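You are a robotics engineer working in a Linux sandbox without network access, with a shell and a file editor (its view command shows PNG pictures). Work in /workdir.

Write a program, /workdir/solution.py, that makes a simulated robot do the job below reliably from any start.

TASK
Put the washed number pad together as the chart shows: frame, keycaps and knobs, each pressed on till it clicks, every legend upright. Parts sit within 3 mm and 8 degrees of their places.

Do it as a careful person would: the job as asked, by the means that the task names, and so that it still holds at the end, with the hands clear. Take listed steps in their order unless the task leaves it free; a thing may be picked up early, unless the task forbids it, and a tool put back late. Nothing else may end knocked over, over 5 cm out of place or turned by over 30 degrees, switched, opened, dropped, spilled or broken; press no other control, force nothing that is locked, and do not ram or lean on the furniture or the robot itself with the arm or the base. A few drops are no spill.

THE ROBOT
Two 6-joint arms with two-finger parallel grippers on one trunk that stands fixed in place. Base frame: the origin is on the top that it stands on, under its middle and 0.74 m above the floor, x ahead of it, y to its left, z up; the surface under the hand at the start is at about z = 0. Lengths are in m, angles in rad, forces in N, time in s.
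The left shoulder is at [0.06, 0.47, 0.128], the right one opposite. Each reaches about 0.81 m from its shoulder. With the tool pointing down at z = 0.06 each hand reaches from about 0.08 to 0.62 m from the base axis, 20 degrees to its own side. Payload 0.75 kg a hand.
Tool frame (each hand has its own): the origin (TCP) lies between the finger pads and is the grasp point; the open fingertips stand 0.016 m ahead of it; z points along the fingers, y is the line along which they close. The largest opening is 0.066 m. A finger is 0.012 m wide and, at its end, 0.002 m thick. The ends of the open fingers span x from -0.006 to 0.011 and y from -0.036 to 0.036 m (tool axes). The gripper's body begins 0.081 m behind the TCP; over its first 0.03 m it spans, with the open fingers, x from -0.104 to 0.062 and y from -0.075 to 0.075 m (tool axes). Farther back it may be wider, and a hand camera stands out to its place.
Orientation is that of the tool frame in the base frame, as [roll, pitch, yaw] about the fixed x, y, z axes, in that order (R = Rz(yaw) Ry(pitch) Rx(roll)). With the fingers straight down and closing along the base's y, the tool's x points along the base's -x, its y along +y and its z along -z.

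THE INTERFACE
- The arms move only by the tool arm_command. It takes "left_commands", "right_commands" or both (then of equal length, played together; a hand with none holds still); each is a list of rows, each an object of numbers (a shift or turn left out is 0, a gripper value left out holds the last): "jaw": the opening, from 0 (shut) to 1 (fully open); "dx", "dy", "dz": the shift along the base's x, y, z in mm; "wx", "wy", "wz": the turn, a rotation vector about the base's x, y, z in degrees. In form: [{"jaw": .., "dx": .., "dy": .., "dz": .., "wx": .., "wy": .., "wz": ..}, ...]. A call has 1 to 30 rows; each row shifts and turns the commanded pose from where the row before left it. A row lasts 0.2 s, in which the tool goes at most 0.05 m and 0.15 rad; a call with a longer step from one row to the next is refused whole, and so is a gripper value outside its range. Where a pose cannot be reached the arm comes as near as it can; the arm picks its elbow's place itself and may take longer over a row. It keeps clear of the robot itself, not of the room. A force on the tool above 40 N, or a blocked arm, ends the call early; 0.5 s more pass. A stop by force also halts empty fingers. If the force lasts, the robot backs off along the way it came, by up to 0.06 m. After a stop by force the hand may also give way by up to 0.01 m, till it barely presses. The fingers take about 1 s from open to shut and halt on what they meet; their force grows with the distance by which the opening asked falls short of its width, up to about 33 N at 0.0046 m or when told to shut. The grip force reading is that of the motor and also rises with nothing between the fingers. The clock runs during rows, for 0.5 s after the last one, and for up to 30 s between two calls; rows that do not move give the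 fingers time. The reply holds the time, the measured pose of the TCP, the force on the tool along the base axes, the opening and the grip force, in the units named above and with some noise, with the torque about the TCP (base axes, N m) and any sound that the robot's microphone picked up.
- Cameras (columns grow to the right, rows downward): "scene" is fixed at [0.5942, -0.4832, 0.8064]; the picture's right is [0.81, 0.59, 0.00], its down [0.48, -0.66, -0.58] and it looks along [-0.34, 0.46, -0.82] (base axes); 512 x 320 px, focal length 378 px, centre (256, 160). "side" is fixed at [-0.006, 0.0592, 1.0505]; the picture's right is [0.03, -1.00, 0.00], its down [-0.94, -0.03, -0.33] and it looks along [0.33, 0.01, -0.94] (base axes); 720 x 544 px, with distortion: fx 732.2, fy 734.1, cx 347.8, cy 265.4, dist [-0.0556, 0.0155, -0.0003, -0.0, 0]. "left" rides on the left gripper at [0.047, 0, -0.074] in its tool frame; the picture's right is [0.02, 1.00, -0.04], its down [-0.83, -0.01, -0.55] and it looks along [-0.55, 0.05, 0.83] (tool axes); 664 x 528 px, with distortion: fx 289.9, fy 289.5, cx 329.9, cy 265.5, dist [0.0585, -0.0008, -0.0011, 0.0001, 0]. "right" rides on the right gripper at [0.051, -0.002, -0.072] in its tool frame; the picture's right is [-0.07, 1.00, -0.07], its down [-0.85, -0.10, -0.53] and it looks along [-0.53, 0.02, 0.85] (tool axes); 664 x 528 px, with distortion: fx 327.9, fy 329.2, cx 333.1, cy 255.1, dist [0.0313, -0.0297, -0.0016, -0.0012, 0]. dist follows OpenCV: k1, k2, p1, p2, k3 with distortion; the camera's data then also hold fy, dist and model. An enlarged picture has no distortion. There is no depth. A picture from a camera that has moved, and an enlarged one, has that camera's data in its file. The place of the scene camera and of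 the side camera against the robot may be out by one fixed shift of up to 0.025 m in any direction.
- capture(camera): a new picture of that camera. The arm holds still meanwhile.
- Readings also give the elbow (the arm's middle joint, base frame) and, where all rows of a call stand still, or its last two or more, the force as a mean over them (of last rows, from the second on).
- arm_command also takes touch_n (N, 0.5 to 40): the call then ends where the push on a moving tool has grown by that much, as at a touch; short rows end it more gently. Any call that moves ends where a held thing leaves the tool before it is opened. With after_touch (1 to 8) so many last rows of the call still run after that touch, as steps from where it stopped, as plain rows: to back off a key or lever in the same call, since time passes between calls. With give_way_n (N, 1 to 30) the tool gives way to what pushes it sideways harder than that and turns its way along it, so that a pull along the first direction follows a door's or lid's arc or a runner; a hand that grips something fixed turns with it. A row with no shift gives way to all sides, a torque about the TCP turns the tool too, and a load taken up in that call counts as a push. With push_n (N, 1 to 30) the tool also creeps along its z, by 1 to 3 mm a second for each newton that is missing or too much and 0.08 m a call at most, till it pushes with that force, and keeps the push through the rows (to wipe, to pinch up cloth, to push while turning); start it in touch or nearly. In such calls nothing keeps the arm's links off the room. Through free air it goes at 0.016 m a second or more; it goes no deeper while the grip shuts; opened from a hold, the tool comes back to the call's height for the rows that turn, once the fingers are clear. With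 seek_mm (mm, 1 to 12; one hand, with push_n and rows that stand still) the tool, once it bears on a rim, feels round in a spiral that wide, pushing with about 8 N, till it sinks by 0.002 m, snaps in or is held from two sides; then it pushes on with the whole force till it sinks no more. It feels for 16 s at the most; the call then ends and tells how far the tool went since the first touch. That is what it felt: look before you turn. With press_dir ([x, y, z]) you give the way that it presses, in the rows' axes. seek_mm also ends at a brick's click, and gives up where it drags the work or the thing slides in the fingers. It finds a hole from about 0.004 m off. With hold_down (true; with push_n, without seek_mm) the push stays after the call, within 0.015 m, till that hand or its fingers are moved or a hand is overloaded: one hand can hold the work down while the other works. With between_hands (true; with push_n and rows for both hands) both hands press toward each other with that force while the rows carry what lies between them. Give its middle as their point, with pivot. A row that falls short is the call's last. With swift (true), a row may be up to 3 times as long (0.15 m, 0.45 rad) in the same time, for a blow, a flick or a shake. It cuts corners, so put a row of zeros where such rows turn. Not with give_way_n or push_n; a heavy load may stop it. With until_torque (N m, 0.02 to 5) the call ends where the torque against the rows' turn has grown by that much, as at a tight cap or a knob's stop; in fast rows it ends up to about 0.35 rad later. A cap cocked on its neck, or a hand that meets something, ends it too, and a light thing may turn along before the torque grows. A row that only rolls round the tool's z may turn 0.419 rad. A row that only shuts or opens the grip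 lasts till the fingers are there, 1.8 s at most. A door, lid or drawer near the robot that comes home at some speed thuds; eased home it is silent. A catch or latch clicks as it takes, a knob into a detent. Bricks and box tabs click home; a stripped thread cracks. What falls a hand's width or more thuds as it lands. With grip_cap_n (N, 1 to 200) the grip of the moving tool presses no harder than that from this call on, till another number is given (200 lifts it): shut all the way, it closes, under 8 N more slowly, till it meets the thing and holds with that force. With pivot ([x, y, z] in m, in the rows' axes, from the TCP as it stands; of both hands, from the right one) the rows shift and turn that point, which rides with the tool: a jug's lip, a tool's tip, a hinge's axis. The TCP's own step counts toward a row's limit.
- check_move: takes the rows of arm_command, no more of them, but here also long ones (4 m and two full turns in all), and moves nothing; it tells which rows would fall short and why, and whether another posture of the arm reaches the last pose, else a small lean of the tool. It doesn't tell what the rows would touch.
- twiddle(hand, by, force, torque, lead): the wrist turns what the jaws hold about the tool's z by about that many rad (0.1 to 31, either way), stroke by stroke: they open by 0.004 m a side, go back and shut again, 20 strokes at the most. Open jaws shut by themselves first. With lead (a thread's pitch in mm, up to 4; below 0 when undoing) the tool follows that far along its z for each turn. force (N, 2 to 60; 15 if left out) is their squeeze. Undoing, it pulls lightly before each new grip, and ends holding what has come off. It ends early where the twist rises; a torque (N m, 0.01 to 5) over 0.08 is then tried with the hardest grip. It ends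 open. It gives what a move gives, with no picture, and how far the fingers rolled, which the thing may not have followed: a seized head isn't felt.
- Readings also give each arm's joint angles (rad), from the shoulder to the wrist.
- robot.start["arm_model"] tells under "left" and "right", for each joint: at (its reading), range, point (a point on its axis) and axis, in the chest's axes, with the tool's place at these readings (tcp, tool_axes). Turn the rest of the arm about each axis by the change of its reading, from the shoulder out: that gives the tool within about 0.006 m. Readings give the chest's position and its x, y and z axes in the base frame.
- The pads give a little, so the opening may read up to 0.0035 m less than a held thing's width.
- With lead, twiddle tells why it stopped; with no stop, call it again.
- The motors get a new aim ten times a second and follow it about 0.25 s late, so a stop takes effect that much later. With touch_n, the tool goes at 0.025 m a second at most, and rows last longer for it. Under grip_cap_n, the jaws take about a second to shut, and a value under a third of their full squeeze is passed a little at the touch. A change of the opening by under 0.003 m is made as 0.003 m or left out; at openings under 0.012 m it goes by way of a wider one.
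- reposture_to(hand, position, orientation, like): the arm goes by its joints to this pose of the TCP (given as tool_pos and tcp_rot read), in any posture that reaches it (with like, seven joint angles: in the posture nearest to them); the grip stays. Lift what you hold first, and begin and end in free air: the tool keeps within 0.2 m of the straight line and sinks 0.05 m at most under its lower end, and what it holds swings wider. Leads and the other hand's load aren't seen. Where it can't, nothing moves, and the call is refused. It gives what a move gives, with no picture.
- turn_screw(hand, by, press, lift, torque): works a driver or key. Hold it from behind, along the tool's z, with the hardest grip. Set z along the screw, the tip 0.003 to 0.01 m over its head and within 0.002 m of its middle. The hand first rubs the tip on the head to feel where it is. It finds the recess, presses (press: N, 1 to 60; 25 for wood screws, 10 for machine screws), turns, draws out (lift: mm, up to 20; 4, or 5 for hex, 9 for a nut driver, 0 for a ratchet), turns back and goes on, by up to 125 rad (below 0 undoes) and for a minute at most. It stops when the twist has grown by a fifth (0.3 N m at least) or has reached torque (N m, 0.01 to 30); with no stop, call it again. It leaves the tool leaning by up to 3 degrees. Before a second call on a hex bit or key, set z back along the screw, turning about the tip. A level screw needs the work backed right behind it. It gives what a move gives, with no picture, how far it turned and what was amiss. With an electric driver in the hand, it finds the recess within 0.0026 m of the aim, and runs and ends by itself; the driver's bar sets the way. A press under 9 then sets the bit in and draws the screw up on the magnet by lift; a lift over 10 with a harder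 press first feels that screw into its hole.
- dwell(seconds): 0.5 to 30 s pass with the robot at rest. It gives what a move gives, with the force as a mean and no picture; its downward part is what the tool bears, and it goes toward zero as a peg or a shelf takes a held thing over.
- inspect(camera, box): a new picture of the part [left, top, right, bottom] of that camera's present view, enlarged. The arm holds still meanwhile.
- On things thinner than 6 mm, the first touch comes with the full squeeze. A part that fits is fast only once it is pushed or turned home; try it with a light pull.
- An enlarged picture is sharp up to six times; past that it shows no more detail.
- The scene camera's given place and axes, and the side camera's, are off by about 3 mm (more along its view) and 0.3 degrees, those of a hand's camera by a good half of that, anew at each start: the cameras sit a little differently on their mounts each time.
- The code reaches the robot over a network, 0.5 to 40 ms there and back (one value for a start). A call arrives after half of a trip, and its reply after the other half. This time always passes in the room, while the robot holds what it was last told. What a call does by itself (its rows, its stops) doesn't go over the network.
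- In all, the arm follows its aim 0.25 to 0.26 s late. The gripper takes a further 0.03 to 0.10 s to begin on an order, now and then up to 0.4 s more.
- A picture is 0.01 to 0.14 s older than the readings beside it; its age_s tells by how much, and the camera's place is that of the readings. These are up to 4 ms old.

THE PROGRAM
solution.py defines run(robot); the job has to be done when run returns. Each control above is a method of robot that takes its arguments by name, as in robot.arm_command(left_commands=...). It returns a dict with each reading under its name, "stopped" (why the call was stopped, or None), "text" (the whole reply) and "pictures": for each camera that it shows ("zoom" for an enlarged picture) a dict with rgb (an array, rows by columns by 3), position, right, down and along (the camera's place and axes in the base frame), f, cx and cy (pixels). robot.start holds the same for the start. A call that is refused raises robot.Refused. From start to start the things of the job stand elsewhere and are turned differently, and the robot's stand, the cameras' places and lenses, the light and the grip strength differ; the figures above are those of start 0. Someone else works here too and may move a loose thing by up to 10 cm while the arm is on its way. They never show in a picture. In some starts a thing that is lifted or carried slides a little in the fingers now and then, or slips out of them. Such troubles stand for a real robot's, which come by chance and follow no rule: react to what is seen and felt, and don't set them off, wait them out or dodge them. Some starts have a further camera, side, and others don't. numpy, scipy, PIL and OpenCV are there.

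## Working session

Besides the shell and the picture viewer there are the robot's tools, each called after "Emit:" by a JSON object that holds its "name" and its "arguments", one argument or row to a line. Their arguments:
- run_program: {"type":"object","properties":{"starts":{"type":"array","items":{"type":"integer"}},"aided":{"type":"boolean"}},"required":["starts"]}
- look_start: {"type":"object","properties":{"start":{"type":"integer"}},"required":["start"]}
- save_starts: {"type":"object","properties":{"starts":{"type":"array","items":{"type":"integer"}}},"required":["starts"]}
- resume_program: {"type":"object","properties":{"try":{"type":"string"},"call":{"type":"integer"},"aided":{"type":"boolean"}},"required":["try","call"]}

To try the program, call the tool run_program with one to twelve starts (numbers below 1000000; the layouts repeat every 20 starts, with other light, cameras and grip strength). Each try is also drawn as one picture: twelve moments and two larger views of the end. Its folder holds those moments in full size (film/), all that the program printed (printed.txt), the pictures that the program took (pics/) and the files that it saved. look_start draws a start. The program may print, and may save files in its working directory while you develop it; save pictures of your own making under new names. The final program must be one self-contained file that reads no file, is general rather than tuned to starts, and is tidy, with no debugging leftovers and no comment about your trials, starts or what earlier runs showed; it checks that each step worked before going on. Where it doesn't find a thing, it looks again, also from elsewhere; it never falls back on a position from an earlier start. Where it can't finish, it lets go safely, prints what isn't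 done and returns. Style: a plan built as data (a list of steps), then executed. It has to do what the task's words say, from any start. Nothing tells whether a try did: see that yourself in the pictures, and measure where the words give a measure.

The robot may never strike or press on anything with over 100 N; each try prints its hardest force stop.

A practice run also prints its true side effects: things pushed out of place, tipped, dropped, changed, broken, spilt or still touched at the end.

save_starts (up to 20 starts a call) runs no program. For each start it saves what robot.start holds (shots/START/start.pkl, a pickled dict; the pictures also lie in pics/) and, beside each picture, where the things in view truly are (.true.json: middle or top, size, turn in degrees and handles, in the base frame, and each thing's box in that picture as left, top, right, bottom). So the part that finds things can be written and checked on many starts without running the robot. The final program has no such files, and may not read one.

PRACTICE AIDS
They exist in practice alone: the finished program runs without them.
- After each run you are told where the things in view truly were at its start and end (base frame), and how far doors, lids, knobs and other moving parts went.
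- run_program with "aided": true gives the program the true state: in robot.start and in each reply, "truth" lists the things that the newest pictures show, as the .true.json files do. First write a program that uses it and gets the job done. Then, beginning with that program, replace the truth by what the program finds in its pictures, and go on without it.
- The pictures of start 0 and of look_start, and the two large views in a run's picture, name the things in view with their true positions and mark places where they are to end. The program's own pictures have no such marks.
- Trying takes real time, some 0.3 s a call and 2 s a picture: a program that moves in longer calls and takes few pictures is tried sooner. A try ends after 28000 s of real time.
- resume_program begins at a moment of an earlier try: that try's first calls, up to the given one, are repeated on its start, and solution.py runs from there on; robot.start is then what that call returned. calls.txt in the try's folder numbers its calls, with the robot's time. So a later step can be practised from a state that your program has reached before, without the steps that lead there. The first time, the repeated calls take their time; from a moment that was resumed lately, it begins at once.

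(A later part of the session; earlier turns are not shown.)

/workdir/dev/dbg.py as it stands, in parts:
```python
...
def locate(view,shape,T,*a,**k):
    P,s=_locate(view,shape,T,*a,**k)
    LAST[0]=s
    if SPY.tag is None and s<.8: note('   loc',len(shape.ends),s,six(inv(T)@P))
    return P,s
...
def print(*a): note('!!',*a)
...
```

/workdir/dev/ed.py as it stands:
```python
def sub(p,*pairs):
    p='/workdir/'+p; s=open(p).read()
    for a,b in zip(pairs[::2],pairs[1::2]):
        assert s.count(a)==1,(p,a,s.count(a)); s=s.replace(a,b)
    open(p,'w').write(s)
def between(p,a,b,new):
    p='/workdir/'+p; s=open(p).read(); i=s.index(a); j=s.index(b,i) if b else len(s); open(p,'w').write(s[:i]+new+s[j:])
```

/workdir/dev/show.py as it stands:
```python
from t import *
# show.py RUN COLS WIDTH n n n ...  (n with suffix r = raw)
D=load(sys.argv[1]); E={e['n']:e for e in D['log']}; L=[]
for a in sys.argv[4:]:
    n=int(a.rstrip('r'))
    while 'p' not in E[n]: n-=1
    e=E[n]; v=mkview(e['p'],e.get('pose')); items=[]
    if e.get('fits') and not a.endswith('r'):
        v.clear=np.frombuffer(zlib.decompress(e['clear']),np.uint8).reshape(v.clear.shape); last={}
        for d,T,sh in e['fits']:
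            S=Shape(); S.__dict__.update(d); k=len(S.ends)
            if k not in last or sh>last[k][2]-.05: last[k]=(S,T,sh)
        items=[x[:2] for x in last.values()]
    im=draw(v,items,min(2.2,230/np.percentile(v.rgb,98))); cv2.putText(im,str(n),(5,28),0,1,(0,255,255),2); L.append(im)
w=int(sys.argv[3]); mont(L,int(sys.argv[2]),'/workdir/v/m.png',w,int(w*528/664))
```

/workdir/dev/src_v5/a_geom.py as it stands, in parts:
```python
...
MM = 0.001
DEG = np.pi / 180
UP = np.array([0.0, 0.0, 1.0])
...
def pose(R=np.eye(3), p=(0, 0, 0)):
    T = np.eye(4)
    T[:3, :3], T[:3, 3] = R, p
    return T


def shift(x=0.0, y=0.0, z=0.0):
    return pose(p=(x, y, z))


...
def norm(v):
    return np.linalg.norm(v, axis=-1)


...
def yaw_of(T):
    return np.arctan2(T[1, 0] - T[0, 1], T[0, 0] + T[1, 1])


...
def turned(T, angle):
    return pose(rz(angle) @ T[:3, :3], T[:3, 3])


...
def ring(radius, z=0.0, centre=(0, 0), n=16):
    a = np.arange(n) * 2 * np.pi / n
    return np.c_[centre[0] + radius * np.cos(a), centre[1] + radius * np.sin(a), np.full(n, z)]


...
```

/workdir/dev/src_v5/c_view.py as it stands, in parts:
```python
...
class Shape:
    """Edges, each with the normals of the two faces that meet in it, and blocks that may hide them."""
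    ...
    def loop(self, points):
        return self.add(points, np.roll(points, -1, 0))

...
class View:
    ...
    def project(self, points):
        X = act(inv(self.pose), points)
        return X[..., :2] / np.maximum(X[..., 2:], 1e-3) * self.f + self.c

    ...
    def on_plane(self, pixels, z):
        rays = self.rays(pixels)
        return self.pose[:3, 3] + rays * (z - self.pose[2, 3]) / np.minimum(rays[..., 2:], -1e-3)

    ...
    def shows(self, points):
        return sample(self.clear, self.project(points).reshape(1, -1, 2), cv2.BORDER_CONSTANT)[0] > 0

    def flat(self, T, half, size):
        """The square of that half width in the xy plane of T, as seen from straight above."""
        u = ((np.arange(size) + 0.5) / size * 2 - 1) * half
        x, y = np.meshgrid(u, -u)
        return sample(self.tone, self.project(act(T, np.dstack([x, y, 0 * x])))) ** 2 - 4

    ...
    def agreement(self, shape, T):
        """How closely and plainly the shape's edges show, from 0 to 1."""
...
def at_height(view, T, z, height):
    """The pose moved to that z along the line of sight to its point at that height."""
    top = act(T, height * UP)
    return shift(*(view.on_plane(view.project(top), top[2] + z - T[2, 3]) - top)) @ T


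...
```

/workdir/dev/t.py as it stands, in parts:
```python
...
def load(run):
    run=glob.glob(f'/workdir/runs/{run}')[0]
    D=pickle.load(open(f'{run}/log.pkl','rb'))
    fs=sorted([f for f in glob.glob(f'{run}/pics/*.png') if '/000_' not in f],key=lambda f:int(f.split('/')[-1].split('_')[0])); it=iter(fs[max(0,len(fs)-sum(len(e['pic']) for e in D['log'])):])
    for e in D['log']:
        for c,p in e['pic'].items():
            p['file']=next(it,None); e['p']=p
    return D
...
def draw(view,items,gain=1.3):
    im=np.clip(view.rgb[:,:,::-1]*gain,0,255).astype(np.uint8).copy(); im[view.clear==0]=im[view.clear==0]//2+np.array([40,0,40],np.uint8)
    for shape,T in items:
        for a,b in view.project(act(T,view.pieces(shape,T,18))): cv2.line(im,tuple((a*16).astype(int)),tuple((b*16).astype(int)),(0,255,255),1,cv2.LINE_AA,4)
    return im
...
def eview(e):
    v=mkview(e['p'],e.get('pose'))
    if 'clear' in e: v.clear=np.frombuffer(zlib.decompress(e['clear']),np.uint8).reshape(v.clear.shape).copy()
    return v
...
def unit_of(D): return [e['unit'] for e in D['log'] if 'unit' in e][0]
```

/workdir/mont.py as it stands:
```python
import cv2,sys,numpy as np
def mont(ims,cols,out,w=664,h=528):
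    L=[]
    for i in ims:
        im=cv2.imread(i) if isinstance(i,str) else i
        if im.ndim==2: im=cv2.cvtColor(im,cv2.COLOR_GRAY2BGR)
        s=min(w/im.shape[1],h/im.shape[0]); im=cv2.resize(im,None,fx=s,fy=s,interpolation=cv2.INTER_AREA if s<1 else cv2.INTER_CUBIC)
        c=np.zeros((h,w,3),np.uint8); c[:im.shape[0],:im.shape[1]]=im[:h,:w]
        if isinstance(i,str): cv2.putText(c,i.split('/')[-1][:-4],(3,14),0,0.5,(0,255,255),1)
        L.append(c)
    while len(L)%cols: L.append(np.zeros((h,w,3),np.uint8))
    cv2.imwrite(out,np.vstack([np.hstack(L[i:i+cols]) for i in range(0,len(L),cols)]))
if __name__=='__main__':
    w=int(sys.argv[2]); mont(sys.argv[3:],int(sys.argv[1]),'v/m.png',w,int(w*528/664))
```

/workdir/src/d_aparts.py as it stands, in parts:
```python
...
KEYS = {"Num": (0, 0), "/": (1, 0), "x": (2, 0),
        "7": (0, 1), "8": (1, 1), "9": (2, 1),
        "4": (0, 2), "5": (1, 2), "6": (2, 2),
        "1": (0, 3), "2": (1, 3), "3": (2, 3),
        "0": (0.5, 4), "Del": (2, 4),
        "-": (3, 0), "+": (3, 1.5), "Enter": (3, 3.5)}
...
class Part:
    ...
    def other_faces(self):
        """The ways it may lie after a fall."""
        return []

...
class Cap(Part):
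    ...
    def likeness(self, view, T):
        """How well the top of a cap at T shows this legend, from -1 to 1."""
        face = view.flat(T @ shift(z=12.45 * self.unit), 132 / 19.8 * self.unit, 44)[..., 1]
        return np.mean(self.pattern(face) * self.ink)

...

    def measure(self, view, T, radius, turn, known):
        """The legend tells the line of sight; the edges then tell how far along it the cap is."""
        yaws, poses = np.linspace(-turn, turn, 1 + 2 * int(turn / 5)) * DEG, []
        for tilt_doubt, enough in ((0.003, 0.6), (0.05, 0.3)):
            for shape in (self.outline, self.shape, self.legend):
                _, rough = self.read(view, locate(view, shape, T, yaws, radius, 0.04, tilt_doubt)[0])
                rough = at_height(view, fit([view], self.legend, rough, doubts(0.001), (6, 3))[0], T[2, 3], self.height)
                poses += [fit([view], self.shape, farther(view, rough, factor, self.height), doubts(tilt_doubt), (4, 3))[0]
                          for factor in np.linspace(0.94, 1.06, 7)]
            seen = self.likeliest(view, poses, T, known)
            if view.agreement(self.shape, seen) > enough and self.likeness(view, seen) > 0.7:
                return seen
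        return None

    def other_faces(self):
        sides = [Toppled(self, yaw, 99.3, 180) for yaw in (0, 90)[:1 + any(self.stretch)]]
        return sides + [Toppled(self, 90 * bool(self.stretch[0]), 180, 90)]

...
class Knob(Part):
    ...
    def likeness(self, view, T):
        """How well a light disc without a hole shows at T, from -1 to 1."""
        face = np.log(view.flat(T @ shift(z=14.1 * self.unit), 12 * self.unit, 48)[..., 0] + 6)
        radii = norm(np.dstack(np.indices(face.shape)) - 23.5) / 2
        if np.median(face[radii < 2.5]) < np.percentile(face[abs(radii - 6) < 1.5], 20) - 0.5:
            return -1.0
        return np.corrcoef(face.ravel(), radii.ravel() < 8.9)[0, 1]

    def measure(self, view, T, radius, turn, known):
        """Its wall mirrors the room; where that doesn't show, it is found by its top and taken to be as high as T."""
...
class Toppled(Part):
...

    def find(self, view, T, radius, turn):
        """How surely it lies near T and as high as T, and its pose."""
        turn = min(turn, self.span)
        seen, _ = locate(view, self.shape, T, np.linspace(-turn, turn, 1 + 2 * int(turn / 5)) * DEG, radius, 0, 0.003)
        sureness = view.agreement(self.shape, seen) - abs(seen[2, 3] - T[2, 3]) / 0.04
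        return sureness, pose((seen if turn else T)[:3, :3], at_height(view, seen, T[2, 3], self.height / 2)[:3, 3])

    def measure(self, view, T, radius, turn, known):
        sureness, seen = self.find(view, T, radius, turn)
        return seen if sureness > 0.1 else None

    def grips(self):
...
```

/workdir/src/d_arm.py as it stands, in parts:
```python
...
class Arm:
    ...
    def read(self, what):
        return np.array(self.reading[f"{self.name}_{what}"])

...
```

```bash
cd /workdir/dev && sed -n 1,89p ../runs/029_start37/notes.txt | cut -c1-200 | grep -v "settle\|bear\|gap"; echo ......; sed -n 286,330p ../runs/029_start37/notes.txt | cut -c1-200; grep -n inspect ../runs/029_start37/calls.txt | tail -3 | cut -c1-200
```

```text
[1] ===== spoil left knob
[1] take right -0.57 1.40
[4]     find 0.61 [-1.8 -2.6 -0.0 0.0 0.0 0.0] h 13.38
[4]    see True [-1.8 -2.6 -0.0 0.0 0.0 0.0] share 0.78
[10]     find 0.39 [-0.4 -1.4 0.0 0.0 0.0 0.0] h 13.38
[10]    see True [-0.4 -1.4 0.0 0.0 0.0 0.0] share 0.62
[10]    held [-0.8 0.2 7.3] roll -0.09
[15]     find 0.39 [-0.3 -0.2 0.0 0.0 0.0 0.0] h 13.38
[15]    see True [-0.3 -0.2 0.0 0.0 0.0 0.0] share 0.70
[15]    held [-0.6 0.2 6.1] roll -0.12
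[23]     pressed [-0.2 0.1 -1.2] F [-5.4 1.9 -1.9] drift [-0.0 -0.2 0.0 1.0 0.2 -0.8]
[28]     find 0.11 [0.0 -0.2 0.0 0.0 0.0 0.0] h 13.38
[28]    see True [0.0 -0.2 0.0 0.0 0.0 0.0] share 0.18
[28] take right -0.57 1.40
[31]     find 0.45 [0.1 0.8 0.0 -0.0 0.0 0.4] h 16.89
[31]    see True [0.1 0.8 0.0 -0.0 0.0 0.4] share 0.57
[35]     find 0.64 [-0.3 0.2 0.0 0.0 0.3 -0.0] h 16.89
[35]    see True [-0.3 0.2 0.0 0.0 0.3 -0.0] share 0.92
[35]    held [-2.4 0.5 4.8] roll -0.15
[43]     pressed [-0.3 -1.0 -0.4] F [-4.7 0.7 0.0] drift [-0.2 -0.2 0.0 0.2 0.3 -0.2]
[48]     find 0.22 [-7.3 -0.8 0.0 0.0 0.0 -8.2] h 16.89
[48]    see True [-7.3 -0.8 0.0 0.0 0.0 -8.2] share 0.35
[48] ===== spoil right knob
[48] take right -0.57 1.40
[51]     find 0.48 [-1.3 -1.3 0.0 0.0 0.0 0.0] h 13.38
[51]    see True [-1.3 -1.3 0.0 0.0 0.0 0.0] share 0.68
[55]     find 0.34 [-0.9 -0.1 0.0 0.0 0.0 0.0] h 13.38
[55]    see True [-0.9 -0.1 0.0 0.0 0.0 0.0] share 0.41
[55]    held [-1.3 0.2 4.9] roll -0.12
[63]     pressed [0.0 0.6 -1.0] F [3.6 1.9 0.8] drift [-0.3 -0.2 0.2 -0.3 -0.1 -0.1]
[68]     find 0.14 [-1.5 -0.8 -0.0 0.0 0.0 0.0] h 13.38
[68]    see True [-1.5 -0.8 -0.0 0.0 0.0 0.0] share 0.22
[68] ===== spoil 0
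[68] take left -0.57 1.40
[74]     find 0.76 [0.3 0.4 -0.0 0.1 0.1 0.1] h 11.38
[74]    see True [0.3 0.4 -0.0 0.1 0.1 0.1] share 0.86
[80]     find 0.64 [-1.2 -0.7 0.0 -0.0 -0.3 0.4] h 11.38
[80]    see True [-1.2 -0.7 0.0 -0.0 -0.3 0.4] share 0.66
[80]    held [-1.3 0.1 5.2] roll -0.39
[89]     pressed [-0.1 0.8 -1.1] F [-5.2 0.0 -1.5] drift [-0.1 0.1 0.0 0.3 0.1 -0.0]
[94]     find 0.30 [-6.3 1.0 -0.0 -0.1 -0.0 -0.2] h 11.38
[94]    see True [-6.3 1.0 -0.0 -0.1 -0.0 -0.2] share 0.29
[94] ===== spoil 2
[94] take right -0.57 1.40
[99]     find 0.85 [1.2 -0.2 0.0 -0.1 -0.0 -0.1] h 11.38
[99]    see True [1.2 -0.2 0.0 -0.1 -0.0 -0.1] share 0.86
[105]     find 0.40 [1.2 -1.3 -0.0 0.0 -0.0 2.3] h 11.38
[105]    see True [1.2 -1.3 -0.0 0.0 -0.0 2.3] share 0.53
[105]    held [-3.2 0.3 6.0] roll -0.54
[113]     pressed [-0.4 0.8 -0.6] F [-2.6 -2.6 0.0] drift [0.1 -0.2 0.1 0.4 0.0 -0.4]
[118]     find 0.08 [-7.5 -0.3 -0.0 -0.0 0.0 31.6] h 11.38
[118]    see False [0.0 0.0 0.0 0.0 0.0 0.0] share 0.15
[118] take right -0.57 1.40
[121]     find 0.46 [-1.6 -0.5 -0.0 -0.0 -0.1 -0.1] h 16.93
[121]    see True [-1.6 -0.5 -0.0 -0.0 -0.1 -0.1] share 0.48
[125]     find 0.48 [-0.4 0.2 0.0 0.0 -0.0 0.4] h 16.93
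[125]    see True [-0.4 0.2 0.0 0.0 -0.0 0.4] share 0.55
[125]    held [-1.5 0.2 5.0] roll 0.11
[133]     pressed [0.3 -1.0 0.4] F [3.3 -0.8 0.0] drift [0.0 -0.1 0.1 -0.2 0.1 0.1]
[138]     find 0.16 [-3.2 0.7 -0.0 0.0 0.0 -11.9] h 16.93
[138]    see True [-3.2 0.7 -0.0 0.0 0.0 -11.9] share 0.29
[138] ===== seek 0
......
[712] ===== seek 9
[712] ===== seek left knob
[712] ===== seek right knob
[775] stock missing ['left knob', 'right knob'] s 0.95 unknown [242.8 -219.8] [339.4 -282.0] [428.7 -20.1] [544.2 445.9] [577.7 349.2] [-3.5 607.6] [10.6 369.8] [22.9 603.2] [39.1 368.3] [90.6 368.5] 
[778]     find 0.29 [-11.9 5.0 0.0 -0.0 -0.0 -6.3] h 16.89
[778]     find -0.02 [-13.0 5.1 -0.0 0.0 0.0 0.0] h 13.38
[781]     find 0.70 [-1.8 -1.1 -0.0 -0.0 -0.0 -1.7] h 16.89
[781]     find 0.08 [-1.6 -3.0 0.0 0.0 0.0 0.0] h 13.38
[781] examine 16.89 False
[781] take right -0.57 1.40
[784]     find 0.31 [-0.5 -3.6 0.0 -0.0 0.1 0.7] h 16.89
[784]    see True [-0.5 -3.6 0.0 -0.0 0.1 0.7] share 0.56
[787]     settle [-0.0 -0.5 -1.2] -> [0.3 -0.0 0.2] [-0.0 -0.2 0.0] 1
[788]     gap 0.00 15.50
[789]     find 0.60 [-0.0 -0.2 0.0 -0.0 0.3 0.2] h 16.89
[789]    see True [-0.0 -0.2 0.0 -0.0 0.3 0.2] share 0.86
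[789]    held [-2.2 0.2 5.7] roll 0.03
[796]     bear 2 [-0.1 -0.9 0.1] F [1.7 1.6 10.5]
[797]     pressed [-0.0 -0.9 0.1] F [-1.1 -2.0 -4.5] drift [-0.2 -0.2 0.2 -0.9 -0.1 0.7]
[798]     gap 19.00 19.50
[802]     find 0.18 [-4.7 0.7 0.0 -0.0 -0.0 3.4] h 16.89
[802]    see True [-4.7 0.7 0.0 -0.0 -0.0 3.4] share 0.37
[805] examine None False
[872] stock missing ['left knob', 'right knob'] s 0.95 unknown [242.3 -260.8] [340.0 -283.0] [429.1 -19.7] [500.1 341.2] [511.6 568.7] [559.5 381.7] [7.9 370.1] [13.6 549.6] [39.5 368.7] [94.8 372.2] 
[878]     find 0.35 [-20.1 -2.5 0.0 0.0 -0.0 85.1] h 16.89
[878]     find 0.16 [-18.0 -4.8 -0.0 0.0 0.0 0.0] h 13.38
[883]     find 0.09 [-10.6 7.8 -0.0 0.0 -0.0 2.4] h 16.89
[883]     find -0.13 [-9.6 10.6 -0.0 0.0 0.0 0.0] h 13.38
[889] examine None True
[889] real 1002.86 cpu 134.21
1259:1259 1380.3 s inspect
1262:1262 1383.9 s inspect
1265:1265 1386.2 s inspect
```

```bash
cd /workdir/dev && grep -n "examine\|====" ../runs/029_start37/notes.txt | cut -c1-120; python3 show.py 029_start37 3 440 28r 48r 68r 778r 781r 802r 805 878r 889
```

```text
1:[1] ===== spoil left knob
34:[48] ===== spoil right knob
48:[68] ===== spoil 0
62:[94] ===== spoil 2
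89:[138] ===== seek 0
97:[210] examine 11.38 False
114:[237] examine 16.93 False
131:[262] examine 11.38 False
148:[290] examine 16.93 False
162:[330] examine None True
163:[330] ===== seek 2
167:[398] examine 16.93 False
181:[424] examine None False
191:[509] examine 11.38 False
207:[532] examine 16.93 False
223:[558] examine 11.38 False
239:[583] examine 11.38 False
255:[619] examine 11.38 False
271:[666] examine 16.93 False
285:[712] examine None True
286:[712] ===== seek 9
287:[712] ===== seek left knob
288:[712] ===== seek right knob
294:[781] examine 16.89 False
308:[805] examine None False
314:[889] examine None True
```

View /workdir/v/m.png

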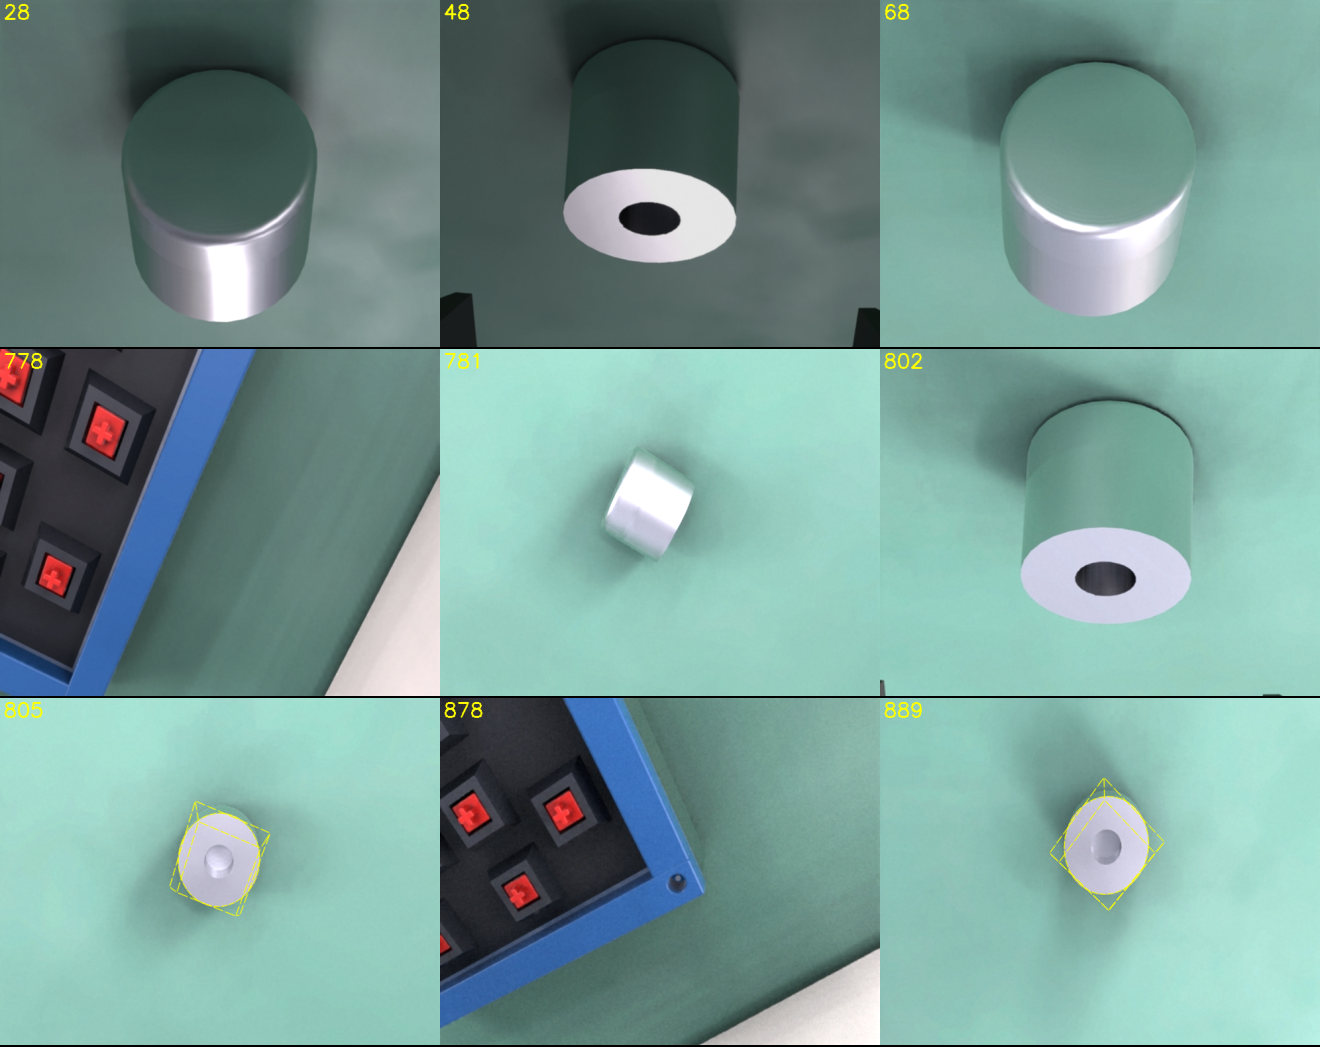

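```bash
cd /workdir/dev && cat t.py f4.py; grep -n "find\|examine\|====" ../runs/029_start37/notes.txt | sed -n 22,120p | cut -c1-100 | grep -B3 examine | head -90
```

```text
import zlib,sys,glob,pickle,time,json,os
sys.path.insert(0,'/workdir')
from mont import mont
for f in sorted(glob.glob('/workdir/src/[a-y]*_*.py')): exec(compile(open(f).read(),f,'exec'))
np.set_printoptions(precision=3,suppress=True,linewidth=200)
def load(run):
    run=glob.glob(f'/workdir/runs/{run}')[0]
    D=pickle.load(open(f'{run}/log.pkl','rb'))
    fs=sorted([f for f in glob.glob(f'{run}/pics/*.png') if '/000_' not in f],key=lambda f:int(f.split('/')[-1].split('_')[0])); it=iter(fs[max(0,len(fs)-sum(len(e['pic']) for e in D['log'])):])
    for e in D['log']:
        for c,p in e['pic'].items():
            p['file']=next(it,None); e['p']=p
    return D
def campose(p): return pose(Rotation.from_matrix(np.array([p['right'],p['down'],p['along']]).T).as_matrix(),p['position'])
def mkview(p,C=None): return View(dict(p,rgb=cv2.imread(p['file'])[:,:,::-1]),campose(p) if C is None else C)
def draw(view,items,gain=1.3):
    im=np.clip(view.rgb[:,:,::-1]*gain,0,255).astype(np.uint8).copy(); im[view.clear==0]=im[view.clear==0]//2+np.array([40,0,40],np.uint8)
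    for shape,T in items:
        for a,b in view.project(act(T,view.pieces(shape,T,18))): cv2.line(im,tuple((a*16).astype(int)),tuple((b*16).astype(int)),(0,255,255),1,cv2.LINE_AA,4)
    return im
def measure(data,fn,p,free,reaches=(5,3,2,2),tilt=0.05):
    """data: list of [views,T]; bundle-adjusts shape parameters (mm)."""
    p=dict(p)
    for reach in reaches:
        S=fn(**p); dS=[(fn(**dict(p,**{k:p[k]+1e-3})).ends-S.ends)/1e-3 for k in free]; H=np.eye(len(free))*1e-2; g=np.zeros(len(free)); allr=[]
        for d in data:
            d[1],sh=fit(d[0],S,d[1],np.array([.005,.005,.005,tilt,tilt,.1]),(reach,)); T=d[1]; Js=[];rs=[];ws=[]
            for v in d[0]:
                cut=v.pieces(S,T,18)
                if not len(cut): continue
                P=cut.mean(1); A=S.ends[:,0]; Dd=S.ends[:,1]-A
                u=np.clip(((P[:,None]-A)*Dd).sum(2)/(Dd**2).sum(1),0,1); i=norm(A+u[...,None]*Dd-P[:,None]).argmin(1); u=u[np.arange(len(P)),i][:,None]
                at,n,st=v.edges_near(v.project(act(T,cut)),reach); f=lambda T,P:((v.project(act(T,P))-at)*n).sum(1); r=f(T,P)
                Js.append(np.array([(f(nudged(T,e),P)-r)/1e-6 for e in np.eye(6)*1e-6]+[(f(T,P+1e-2*(q[i,0]*(1-u)+q[i,1]*u))-r)/1e-2 for q in dS]).T); rs.append(r); ws.append(np.minimum(st/.4,1)**2/(1+(r/(.4*reach))**2))
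            if not Js: continue
            J=np.vstack(Js); r=np.concatenate(rs); w=np.concatenate(ws); A=J.T*w@J; b=J.T*w@r; A[:6,:6]+=np.diag(1/np.array([.05,.05,.05,tilt,tilt,.1])**2)
            X=np.linalg.solve(A[:6,:6],A[:6,6:]); H+=A[6:,6:]-A[6:,:6]@X; g+=b[6:]-X.T@b[:6]; allr.append(r)
        for k,x in zip(free,-np.linalg.solve(H,g)): p[k]+=x
    print({k:round(float(p[k]),2) for k in free},np.median(abs(np.concatenate(allr))).round(2))
    return p
def eview(e):
    v=mkview(e['p'],e.get('pose'))
    if 'clear' in e: v.clear=np.frombuffer(zlib.decompress(e['clear']),np.uint8).reshape(v.clear.shape).copy()
    return v
def six(T): return np.r_[T[:3,3]/MM,rotvec(T[:3,:3])/DEG]
def unit_of(D): return [e['unit'] for e in D['log'] if 'unit' in e][0]
from t import *
for run in sys.argv[1:]:
  for e in load(run)['log']:
    if 'what' in e:
        u=e['unit']; parts={p.name:p for p in [*(Cap(k,u) for k in KEYS),Knob('left knob',u)]}; v=eview(e); p=e['place']
        s=identify(v,p,list(parts.values()),15*MM); K=parts['left knob']; T,sh=locate(v,K.rim,shift(*p),[0],15*MM); o=''
        for t in parts[e['what'].replace('right','left')].other_faces():
            P,share=locate(v,t.shape,shift(*p),np.linspace(-t.span,t.span,1+2*int(t.span/5))*DEG,15*MM,0,.003); Q=t.measure(v,shift(*p),15*MM,180,UP)
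            o+=' | %.2f %.2f %s dz %.1f yaw %.0f'%(share,v.agreement(t.shape,P),Q is not None and round(v.agreement(t.shape,Q),2),(P[2,3]-p[2])/MM,yaw_of(P)/DEG)
        print(e['n'],e['what'],s and (round(s[0],2),s[1].name),'knob %.2f %.2f'%(sh,K.likeness(v,T)),o)
94:[210]     find 0.27 [4.7 -0.3 -0.0 0.0 0.0 90.1] h 34.76
95:[210]     find 0.49 [-0.6 -3.6 -0.0 -0.0 -0.0 90.0] h 16.93
96:[210]     find 0.74 [-0.4 -0.4 0.0 0.0 -0.0 90.0] h 11.38
97:[210] examine 11.38 False
--
111:[237]     find 0.44 [-2.6 9.1 0.0 -0.5 0.0 -179.6] h 34.76
112:[237]     find 0.73 [-0.5 -0.6 -0.0 -0.3 0.0 -179.6] h 16.93
113:[237]     find 0.31 [-2.9 -0.6 0.0 -0.0 -0.0 0.4] h 11.38
114:[237] examine 16.93 False
--
128:[262]     find 0.48 [-0.4 -4.4 -0.0 0.4 -0.0 178.8] h 34.76
129:[262]     find 0.69 [1.6 1.2 -0.0 0.2 -0.0 179.0] h 16.93
130:[262]     find 0.73 [-1.9 -0.0 0.0 -0.0 -0.0 -1.1] h 11.38
131:[262] examine 11.38 False
--
145:[290]     find 0.29 [-1.7 8.8 -0.0 -0.0 -0.0 -0.2] h 34.76
146:[290]     find 0.58 [-2.2 -1.2 -0.0 -0.0 -0.3 -0.1] h 16.93
147:[290]     find 0.15 [-3.0 -1.1 0.0 -0.0 -0.0 -0.2] h 11.38
148:[290] examine 16.93 False
150:[296]     find 0.66 [0.7 -1.1 -0.0 -0.0 0.1 -0.1] h 16.93
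154:[301]     find 0.65 [0.7 0.2 0.0 -0.1 0.0 -0.4] h 16.93
160:[323]     find 0.10 [-2.1 3.0 0.0 0.0 0.0 0.9] h 16.93
162:[330] examine None True
163:[330] ===== seek 2
165:[398]     find 0.75 [-1.5 -0.3 0.0 0.0 -0.0 165.7] h 16.93
166:[398]     find 0.04 [-4.4 0.2 -0.0 0.0 -0.0 75.8] h 11.38
167:[398] examine 16.93 False
169:[403]     find 0.70 [-0.8 -0.3 0.0 -0.2 0.0 0.4] h 16.93
173:[407]     find 0.55 [0.4 0.0 0.0 0.5 0.0 -1.7] h 16.93
179:[421]     find 0.09 [-0.8 0.6 -0.0 -0.0 0.0 20.5] h 16.93
181:[424] examine None False
--
188:[503]     find 0.04 [-2.4 -1.7 -0.0 -0.0 -0.0 -11.1] h 11.38
189:[509]     find 0.28 [-3.6 -0.7 -0.0 0.1 -0.0 179.6] h 16.93
190:[509]     find 0.66 [-1.5 -1.2 0.0 -0.0 -0.0 -0.4] h 11.38
191:[509] examine 11.38 False
--
203:[529]     find 0.15 [-6.2 0.1 0.0 0.0 0.1 1.7] h 11.38
205:[532]     find 0.31 [2.5 -0.8 -0.0 -0.0 -0.0 -179.2] h 16.93
206:[532]     find 0.11 [-0.7 -1.1 0.0 0.0 -0.0 7.0] h 11.38
207:[532] examine 16.93 False
--
219:[555]     find 0.13 [-2.5 -0.6 -0.0 0.0 0.0 -14.1] h 16.93
221:[558]     find 0.29 [-1.1 -0.4 0.0 -0.0 0.1 -174.6] h 16.93
222:[558]     find 0.58 [1.4 -0.8 -0.0 0.0 0.0 89.1] h 11.38
223:[558] examine 11.38 False
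--
235:[580]     find 0.59 [-1.5 0.2 0.0 0.0 -0.0 -0.4] h 11.38
237:[583]     find 0.43 [0.7 1.0 0.0 -0.0 -0.0 -0.8] h 16.93
238:[583]     find 0.67 [-1.5 0.6 0.0 -0.0 -0.0 89.6] h 11.38
239:[583] examine 11.38 False
--
251:[615]     find 0.59 [0.7 -0.8 -0.0 0.0 0.1 -0.1] h 11.38
253:[619]     find 0.46 [-0.2 -0.9 0.0 0.0 -0.0 179.7] h 16.93
254:[619]     find 0.69 [0.5 -0.7 0.0 0.0 -0.0 -0.2] h 11.38
255:[619] examine 11.38 False
--
267:[662]     find 0.14 [-0.9 -0.8 0.0 0.0 0.0 -0.1] h 11.38
269:[666]     find 0.74 [-1.3 -1.4 -0.0 -0.0 -0.0 -0.2] h 16.93
270:[666]     find 0.08 [-2.0 -1.8 -0.0 -0.0 -0.0 8.8] h 11.38
271:[666] examine 16.93 False
273:[671]     find 0.71 [0.3 0.0 -0.0 -0.2 0.0 0.3] h 16.93
277:[684]     find 0.54 [0.4 -0.3 0.0 0.2 0.0 -1.8] h 16.93
283:[708]     find 0.03 [1.7 -0.6 -0.0 0.0 0.0 -7.7] h 16.93
285:[712] examine None True
--
291:[778]     find -0.02 [-13.0 5.1 -0.0 0.0 0.0 0.0] h 13.38
292:[781]     find 0.70 [-1.8 -1.1 -0.0 -0.0 -0.0 -1.7] h 16.89
293:[781]     find 0.08 [-1.6 -3.0 0.0 0.0 0.0 0.0] h 13.38
294:[781] examine 16.89 False
296:[784]     find 0.31 [-0.5 -3.6 0.0 -0.0 0.1 0.7] h 16.89
300:[789]     find 0.60 [-0.0 -0.2 0.0 -0.0 0.3 0.2] h 16.89
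306:[802]     find 0.18 [-4.7 0.7 0.0 -0.0 -0.0 3.4] h 16.89
308:[805] examine None False
```

```bash
cd /workdir/dev && python3 show.py 029_start37 4 330 210r 237r 262r 290r 509r 529r 532r 555r 558r 580r 583r 615r 619r 662r 666r 398r
```

```text
(no output)
```

View /workdir/v/m.png

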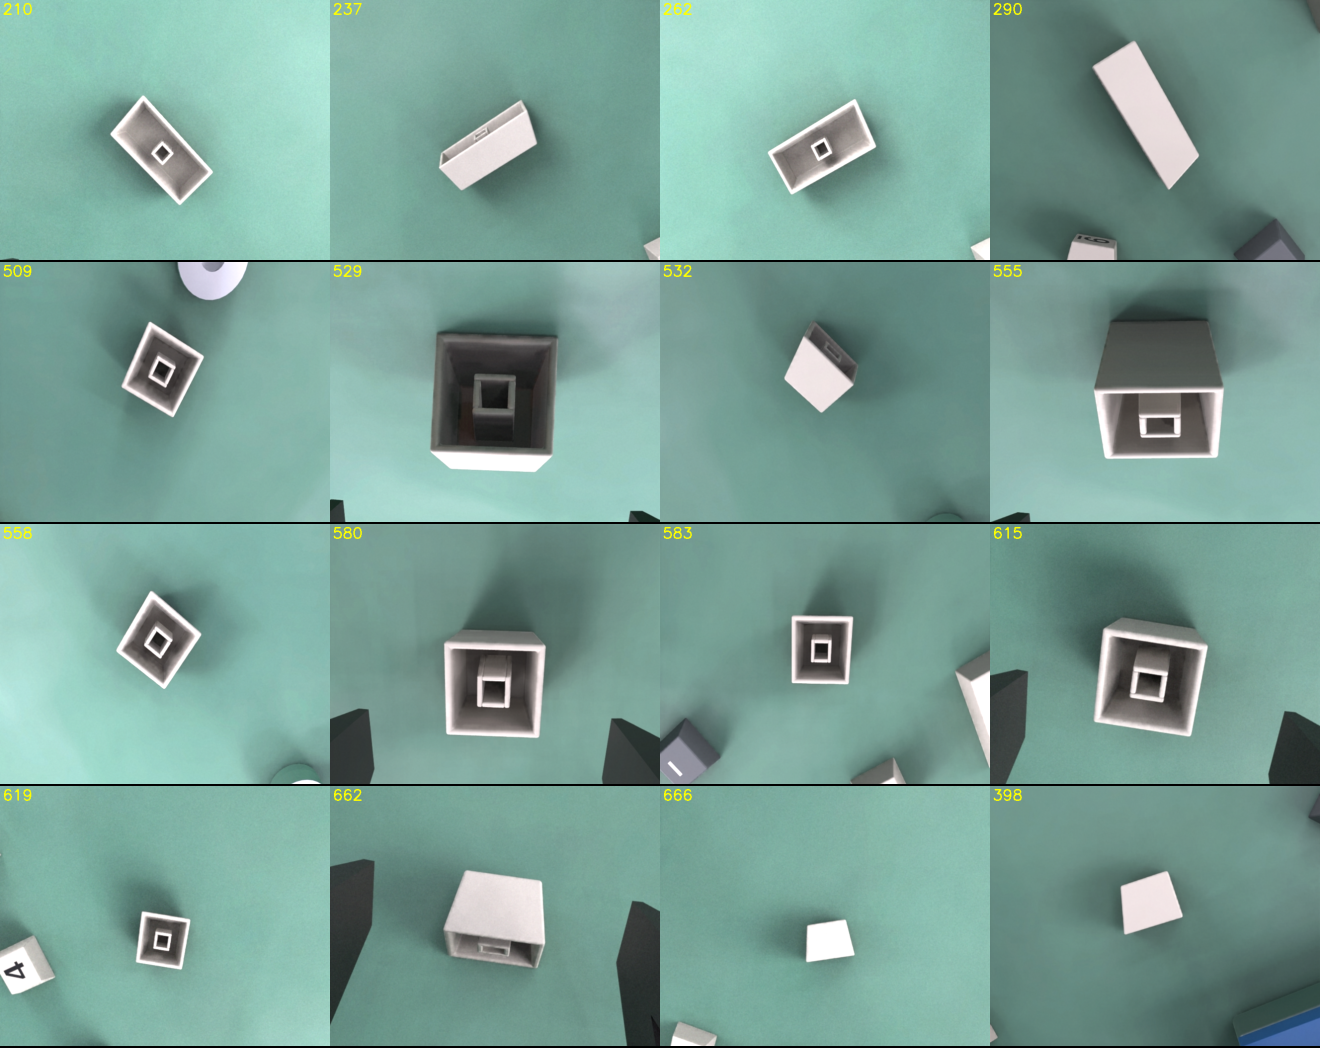

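```bash
cd /workdir/dev && cp -r ../src src_v6 && cat > /tmp/e.py <<'EOF'
from ed import *
between('src/d_aparts.py','    def find(self, view, T, radius, turn):','    def measure(self, view, T, radius, turn, known):\n        sureness, seen','''    def find(self, view, T, radius, turn):
        """How surely it lies near T and as high as T, and its pose. In doubt, it points the way that T does."""
        turn = min(turn, self.span)
        if turn > 90:
            same, opposite = (self.find(view, turned(T, angle), radius, 90) for angle in (0, np.pi))
            return same if same[0] > opposite[0] - 0.05 else opposite
        seen, _ = locate(view, self.shape, T, np.linspace(-turn, turn, 1 + 2 * int(turn / 5)) * DEG, radius, 0, 0.003)
        sureness = view.agreement(self.shape, seen) - abs(seen[2, 3] - T[2, 3]) / 0.04
        return sureness, pose((seen if turn else T)[:3, :3], at_height(view, seen, T[2, 3], self.height / 2)[:3, 3])

''')
sub('src/d_aparts.py','180, 90)]','180, 45 + 45 * any(self.stretch))]')
EOF
cat ed.py; PYTHONPATH=. python3 /tmp/e.py; sed -n '/^class Toppled/,/def grips/p' ../src/d_aparts.py
cat > f5.py <<'EOF'
from t import *
for run in sys.argv[1:]:
  L=load(run)['log']
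  for e in L:
    if 'what' in e and e['n'] in (210,237,262,290,398,509,532,558,583,619,666,781):
        u=e['unit']; parts={p.name:p for p in [*(Cap(k,u) for k in KEYS),Knob('left knob',u)]}; v=eview(e); p=e['place']; o=''
        for t in parts[e['what'].replace('right','left')].other_faces():
            s,P=t.find(v,shift(*p),15*MM,180); o+=' | %.2f yaw %.0f'%(s,yaw_of(P)/DEG)
            if t.span>90: s,P=t.find(v,turned(P,np.pi),15*MM,20); o+=' (%.2f)'%s
        print(e['n'],e['what'],o)
EOF
python3 f5.py 029_start37
```

```text
def sub(p,*pairs):
    p='/workdir/'+p; s=open(p).read()
    for a,b in zip(pairs[::2],pairs[1::2]):
        assert s.count(a)==1,(p,a,s.count(a)); s=s.replace(a,b)
    open(p,'w').write(s)
def between(p,a,b,new):
    p='/workdir/'+p; s=open(p).read(); i=s.index(a); j=s.index(b,i) if b else len(s); open(p,'w').write(s[:i]+new+s[j:])
class Toppled(Part):
    """A cap or knob that lies on another face, with its top tipped toward x. Its origin is under its middle.

    Turned by more than `span` degrees either way, it looks the same again.
    """

    turns = ()

    def __init__(self, part, yaw, angle, span):
        R = rot([0, angle * DEG, 0]) @ rz(yaw * DEG)
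        corners = part.corners() @ R.T
        super().__init__(part.name, part.unit, (0, 0), np.ptp(corners[:, 2]) / part.unit, 0, 0, [], 0)
        lying, edges = pose(R, -np.r_[corners.mean(0)[:2], corners[:, 2].min()]), Shape().join(part.outline, 0)
        for loop in part.hollows:
            edges.add(loop, np.roll(loop, -1, 0), -UP, -UP)
        self.solids, self.failures, self.span = [act(lying, part.corners())], part.failures, span
        self.shape = Shape().add(*np.swapaxes(act(lying, edges.ends), 0, 1), *np.swapaxes(edges.faces @ R.T, 0, 1), edges.smooth)

    def find(self, view, T, radius, turn):
        """How surely it lies near T and as high as T, and its pose. In doubt, it points the way that T does."""
        turn = min(turn, self.span)
        if turn > 90:
            same, opposite = (self.find(view, turned(T, angle), radius, 90) for angle in (0, np.pi))
            return same if same[0] > opposite[0] - 0.05 else opposite
        seen, _ = locate(view, self.shape, T, np.linspace(-turn, turn, 1 + 2 * int(turn / 5)) * DEG, radius, 0, 0.003)
        sureness = view.agreement(self.shape, seen) - abs(seen[2, 3] - T[2, 3]) / 0.04
        return sureness, pose((seen if turn else T)[:3, :3], at_height(view, seen, T[2, 3], self.height / 2)[:3, 3])

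    def measure(self, view, T, radius, turn, known):
        sureness, seen = self.find(view, T, radius, turn)
        return seen if sureness > 0.1 else None

    def grips(self):
210 0  | 0.27 yaw 90 (0.15) | 0.48 yaw -90 (0.46) | 0.74 yaw 90
237 0  | 0.49 yaw 30 (0.19) | 0.73 yaw 30 (0.59) | 0.31 yaw 30
262 0  | 0.46 yaw 29 (0.25) | 0.69 yaw 29 (0.47) | 0.73 yaw 29
290 0  | 0.02 yaw 124 (0.14) | 0.58 yaw 120 (0.02) | 0.15 yaw -60
398 2  | 0.75 yaw 166 (-0.05) | 0.04 yaw -14
509 2  | 0.26 yaw -90 (0.35) | 0.66 yaw -0
532 2  | 0.62 yaw 121 (0.31) | 0.01 yaw 31
558 2  | 0.23 yaw -54 (0.27) | 0.55 yaw 30
583 2  | 0.39 yaw -90 (0.27) | 0.66 yaw -0
619 2  | 0.28 yaw 90 (0.30) | 0.69 yaw -0
666 2  | 0.74 yaw 150 (0.00) | 0.08 yaw -21
781 right knob  | 0.70 yaw -2 | 0.08 yaw 0
```

```bash
cd /workdir/dev && cat > f6.py <<'EOF'
from t import *
L=load('029_start37')['log']; ims=[]
for e in L:
    if e['n'] in (237,532):
        u=e['unit']; v=eview(e); p=e['place']; t=Cap(e['what'],u).other_faces()[-2]
        s,P=t.find(v,shift(*p),15*MM,180); s2,Q=t.find(v,turned(P,np.pi),15*MM,20)
        for T in (P,Q,None):
            if T is not None: T=locate(v,t.shape,T,[0],3*MM,0,.003)[0]; print(e['n'],(T[2,3]-p[2])/MM,v.agreement(t.shape,T))
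            im=draw(v,[] if T is None else [(t.shape,T)],1.5); c=v.project(p+.008*UP).astype(int); ims.append(im[c[1]-130:c[1]+130,c[0]-130:c[0]+130])
mont(ims,3,'/workdir/v/m.png',420,420)
EOF
python3 f6.py
```

```text
237 -5.820375373625045 0.8918426379021391
237 -1.5876231849951146 0.6804051230625842
532 -1.0197462666901285 0.6434037904314311
532 -6.81658007876797 0.48738857125075713
```

View /workdir/v/m.png

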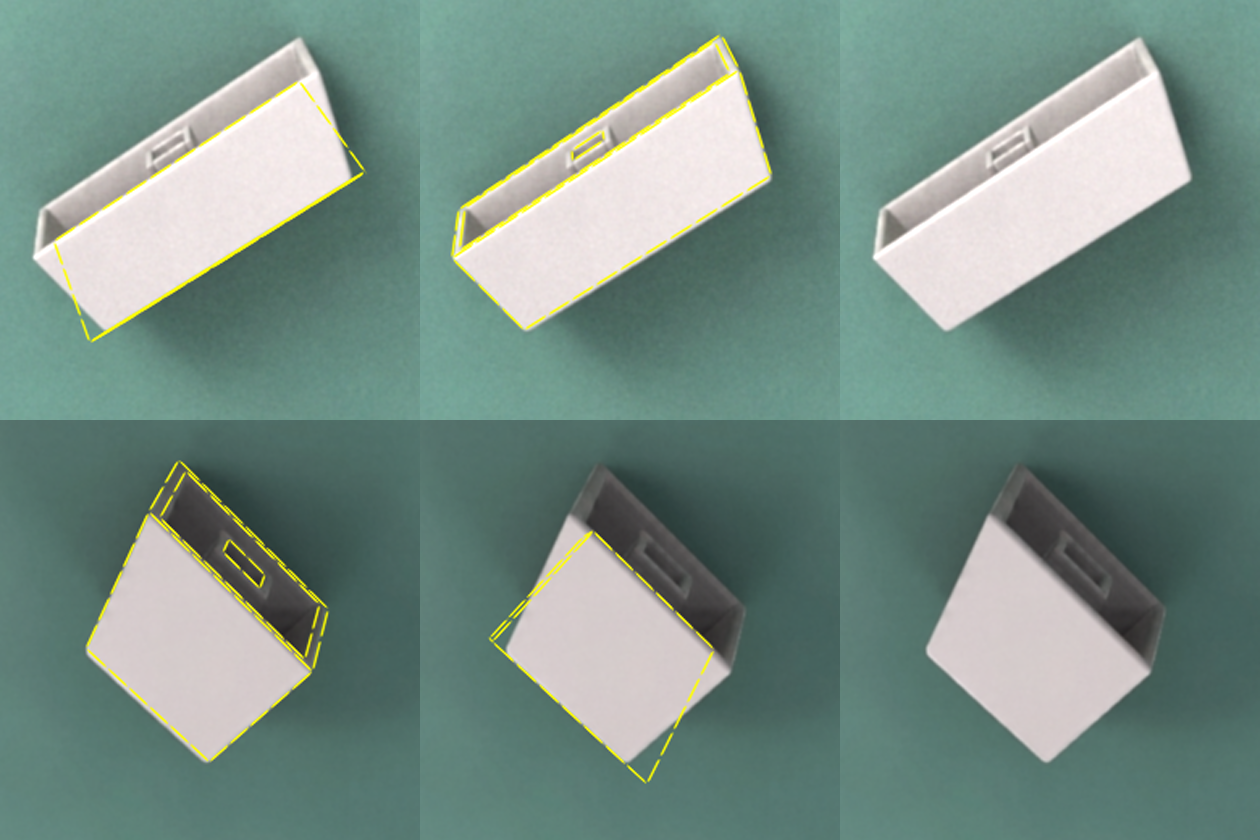

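```bash
cd /workdir/dev && cat > f7.py <<'EOF'
from t import *
def hole(K,v,T):
    face=np.log(v.flat(T@shift(z=14.1*K.unit),12*K.unit,48)[...,0]+6); radii=norm(np.dstack(np.indices(face.shape))-23.5)/2
    g=np.hypot(*np.gradient(face))
    return 'ag %.2f std %.3f/%.3f g %.3f/%.3f'%(v.agreement(Shape().loop(ring(3.1,14.1)*K.unit),T),face[radii<4.5].std(),face[abs(radii-6)<1.5].std(),g[abs(radii-3.1)<.8].mean(),g[abs(radii-6)<1].mean())
D=load('029_start37'); u=unit_of(D); K=Knob('left knob',u); table=[e['table'] for e in D['log'] if 'table' in e][0]
for e in D['log']:
    if e['n'] in (805,889):
        v=eview(e); p=v.on_plane(np.array(v.raw.shape[1::-1])/2,table+.013)-.013*UP; T,sh=locate(v,K.rim,shift(*p),[0],15*MM); print(e['n'],sh,K.likeness(v,T),hole(K,v,T))
    if e['tag'] in('tile872','tile775'):
        v=eview(e)
        for p in ([.340,-.283,table],[.2423,-.2608,table])[:1+(e['tag']=='tile872')]:
            p=np.array(p)
            if v.shows(p+ring(.015)).all():
                T,sh=locate(v,K.rim,shift(*p),[0],8*MM); print(e['n'],'down d %.2f %.2f %.2f'%(norm(v.pose[:3,3]-p),sh,K.likeness(v,T)),hole(K,v,T))
for run in sorted(glob.glob('/workdir/runs/025_*')):
    D=load(run.split('/')[-1]); u=unit_of(D); K=Knob('left knob',u); table=[e['table'] for e in D['log'] if 'table' in e][0]
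    txt=open(run+'/notes.txt').read().split('===== ')
    P=[np.array(list(map(float,s.split(' at [')[1].split(']')[0].split())))*MM for s in txt if s.startswith(('left knob','right knob')) and ' at [' in s]
    V=[eview(e) for e in D['log'] if e['tag']=='tile']
    for p in P:
        for v in sorted([v for v in V if v.shows(p+ring(.015)).all()],key=lambda v:norm(v.pose[:3,3]-p))[:2]:
            T,sh=locate(v,K.rim,shift(*p),[0],8*MM); print(run[-2:],'up d %.2f %.2f %.2f'%(norm(v.pose[:3,3]-p),sh,K.likeness(v,T)),hole(K,v,T))
EOF
python3 f7.py
```

```text
749 down d 0.40 1.00 -1.00 ag 0.99 std 0.254/0.007 g 0.166/0.003
754 down d 0.38 1.00 -1.00 ag 0.98 std 0.277/0.011 g 0.178/0.003
805 1.0 0.9381189909223487 ag 0.41 std 0.072/0.043 g 0.052/0.006
830 down d 0.57 1.00 -1.00 ag 0.95 std 0.555/0.012 g 0.318/0.008
844 down d 0.42 1.00 -1.00 ag 0.99 std 0.265/0.010 g 0.182/0.003
844 down d 0.39 1.00 -1.00 ag 0.98 std 0.269/0.004 g 0.172/0.003
849 down d 0.40 1.00 -1.00 ag 0.98 std 0.270/0.011 g 0.179/0.003
864 down d 0.42 1.00 -1.00 ag 0.99 std 0.261/0.007 g 0.183/0.003
865 down d 0.42 1.00 -1.00 ag 0.98 std 0.247/0.007 g 0.172/0.003
889 1.0 0.8591420567174278 ag 0.52 std 0.131/0.055 g 0.092/0.007
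20 up d 0.36 1.00 0.93 ag 0.10 std 0.075/0.141 g 0.017/0.017
20 up d 0.57 1.00 0.91 ag 0.08 std 0.010/0.067 g 0.007/0.020
20 up d 0.40 1.00 0.91 ag 0.07 std 0.015/0.035 g 0.007/0.009
20 up d 0.47 0.97 0.92 ag 0.10 std 0.028/0.053 g 0.008/0.009
22 up d 0.39 0.94 0.94 ag 0.15 std 0.020/0.034 g 0.008/0.013
22 up d 0.41 0.84 0.79 ag 0.13 std 0.046/0.345 g 0.011/0.064
22 up d 0.37 1.00 0.92 ag 0.13 std 0.051/0.102 g 0.012/0.012
22 up d 0.40 1.00 0.90 ag 0.09 std 0.026/0.078 g 0.008/0.013
26 up d 0.39 1.00 0.91 ag 0.05 std 0.021/0.039 g 0.007/0.008
26 up d 0.40 1.00 0.93 ag 0.08 std 0.018/0.039 g 0.007/0.007
26 up d 0.42 0.94 0.96 ag 0.08 std 0.044/0.082 g 0.010/0.010
26 up d 0.48 1.00 0.88 ag 0.02 std 0.007/0.031 g 0.004/0.006
33 up d 0.37 0.94 0.92 ag 0.01 std 0.014/0.045 g 0.005/0.014
33 up d 0.39 0.94 0.88 ag 0.23 std 0.055/0.092 g 0.012/0.011
33 up d 0.37 1.00 0.89 ag 0.06 std 0.047/0.094 g 0.011/0.012
33 up d 0.38 1.00 0.89 ag 0.17 std 0.058/0.116 g 0.014/0.014
34 up d 0.42 1.00 0.92 ag 0.07 std 0.018/0.030 g 0.010/0.008
34 up d 0.47 1.00 0.93 ag 0.04 std 0.028/0.054 g 0.007/0.008
34 up d 0.41 0.50 0.78 ag 0.06 std 0.014/0.066 g 0.008/0.017
34 up d 0.43 1.00 0.89 ag 0.05 std 0.015/0.042 g 0.008/0.010
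35 up d 0.39 0.97 0.96 ag 0.05 std 0.031/0.063 g 0.008/0.010
35 up d 0.41 1.00 0.96 ag 0.10 std 0.016/0.044 g 0.007/0.009
35 up d 0.37 1.00 0.92 ag 0.23 std 0.085/0.168 g 0.020/0.020
36 up d 0.37 1.00 0.95 ag 0.08 std 0.038/0.074 g 0.009/0.010
36 up d 0.41 1.00 0.95 ag 0.06 std 0.017/0.038 g 0.006/0.008
36 up d 0.41 0.88 0.95 ag 0.16 std 0.044/0.073 g 0.010/0.009
36 up d 0.44 0.97 0.95 ag 0.07 std 0.048/0.103 g 0.012/0.014
```

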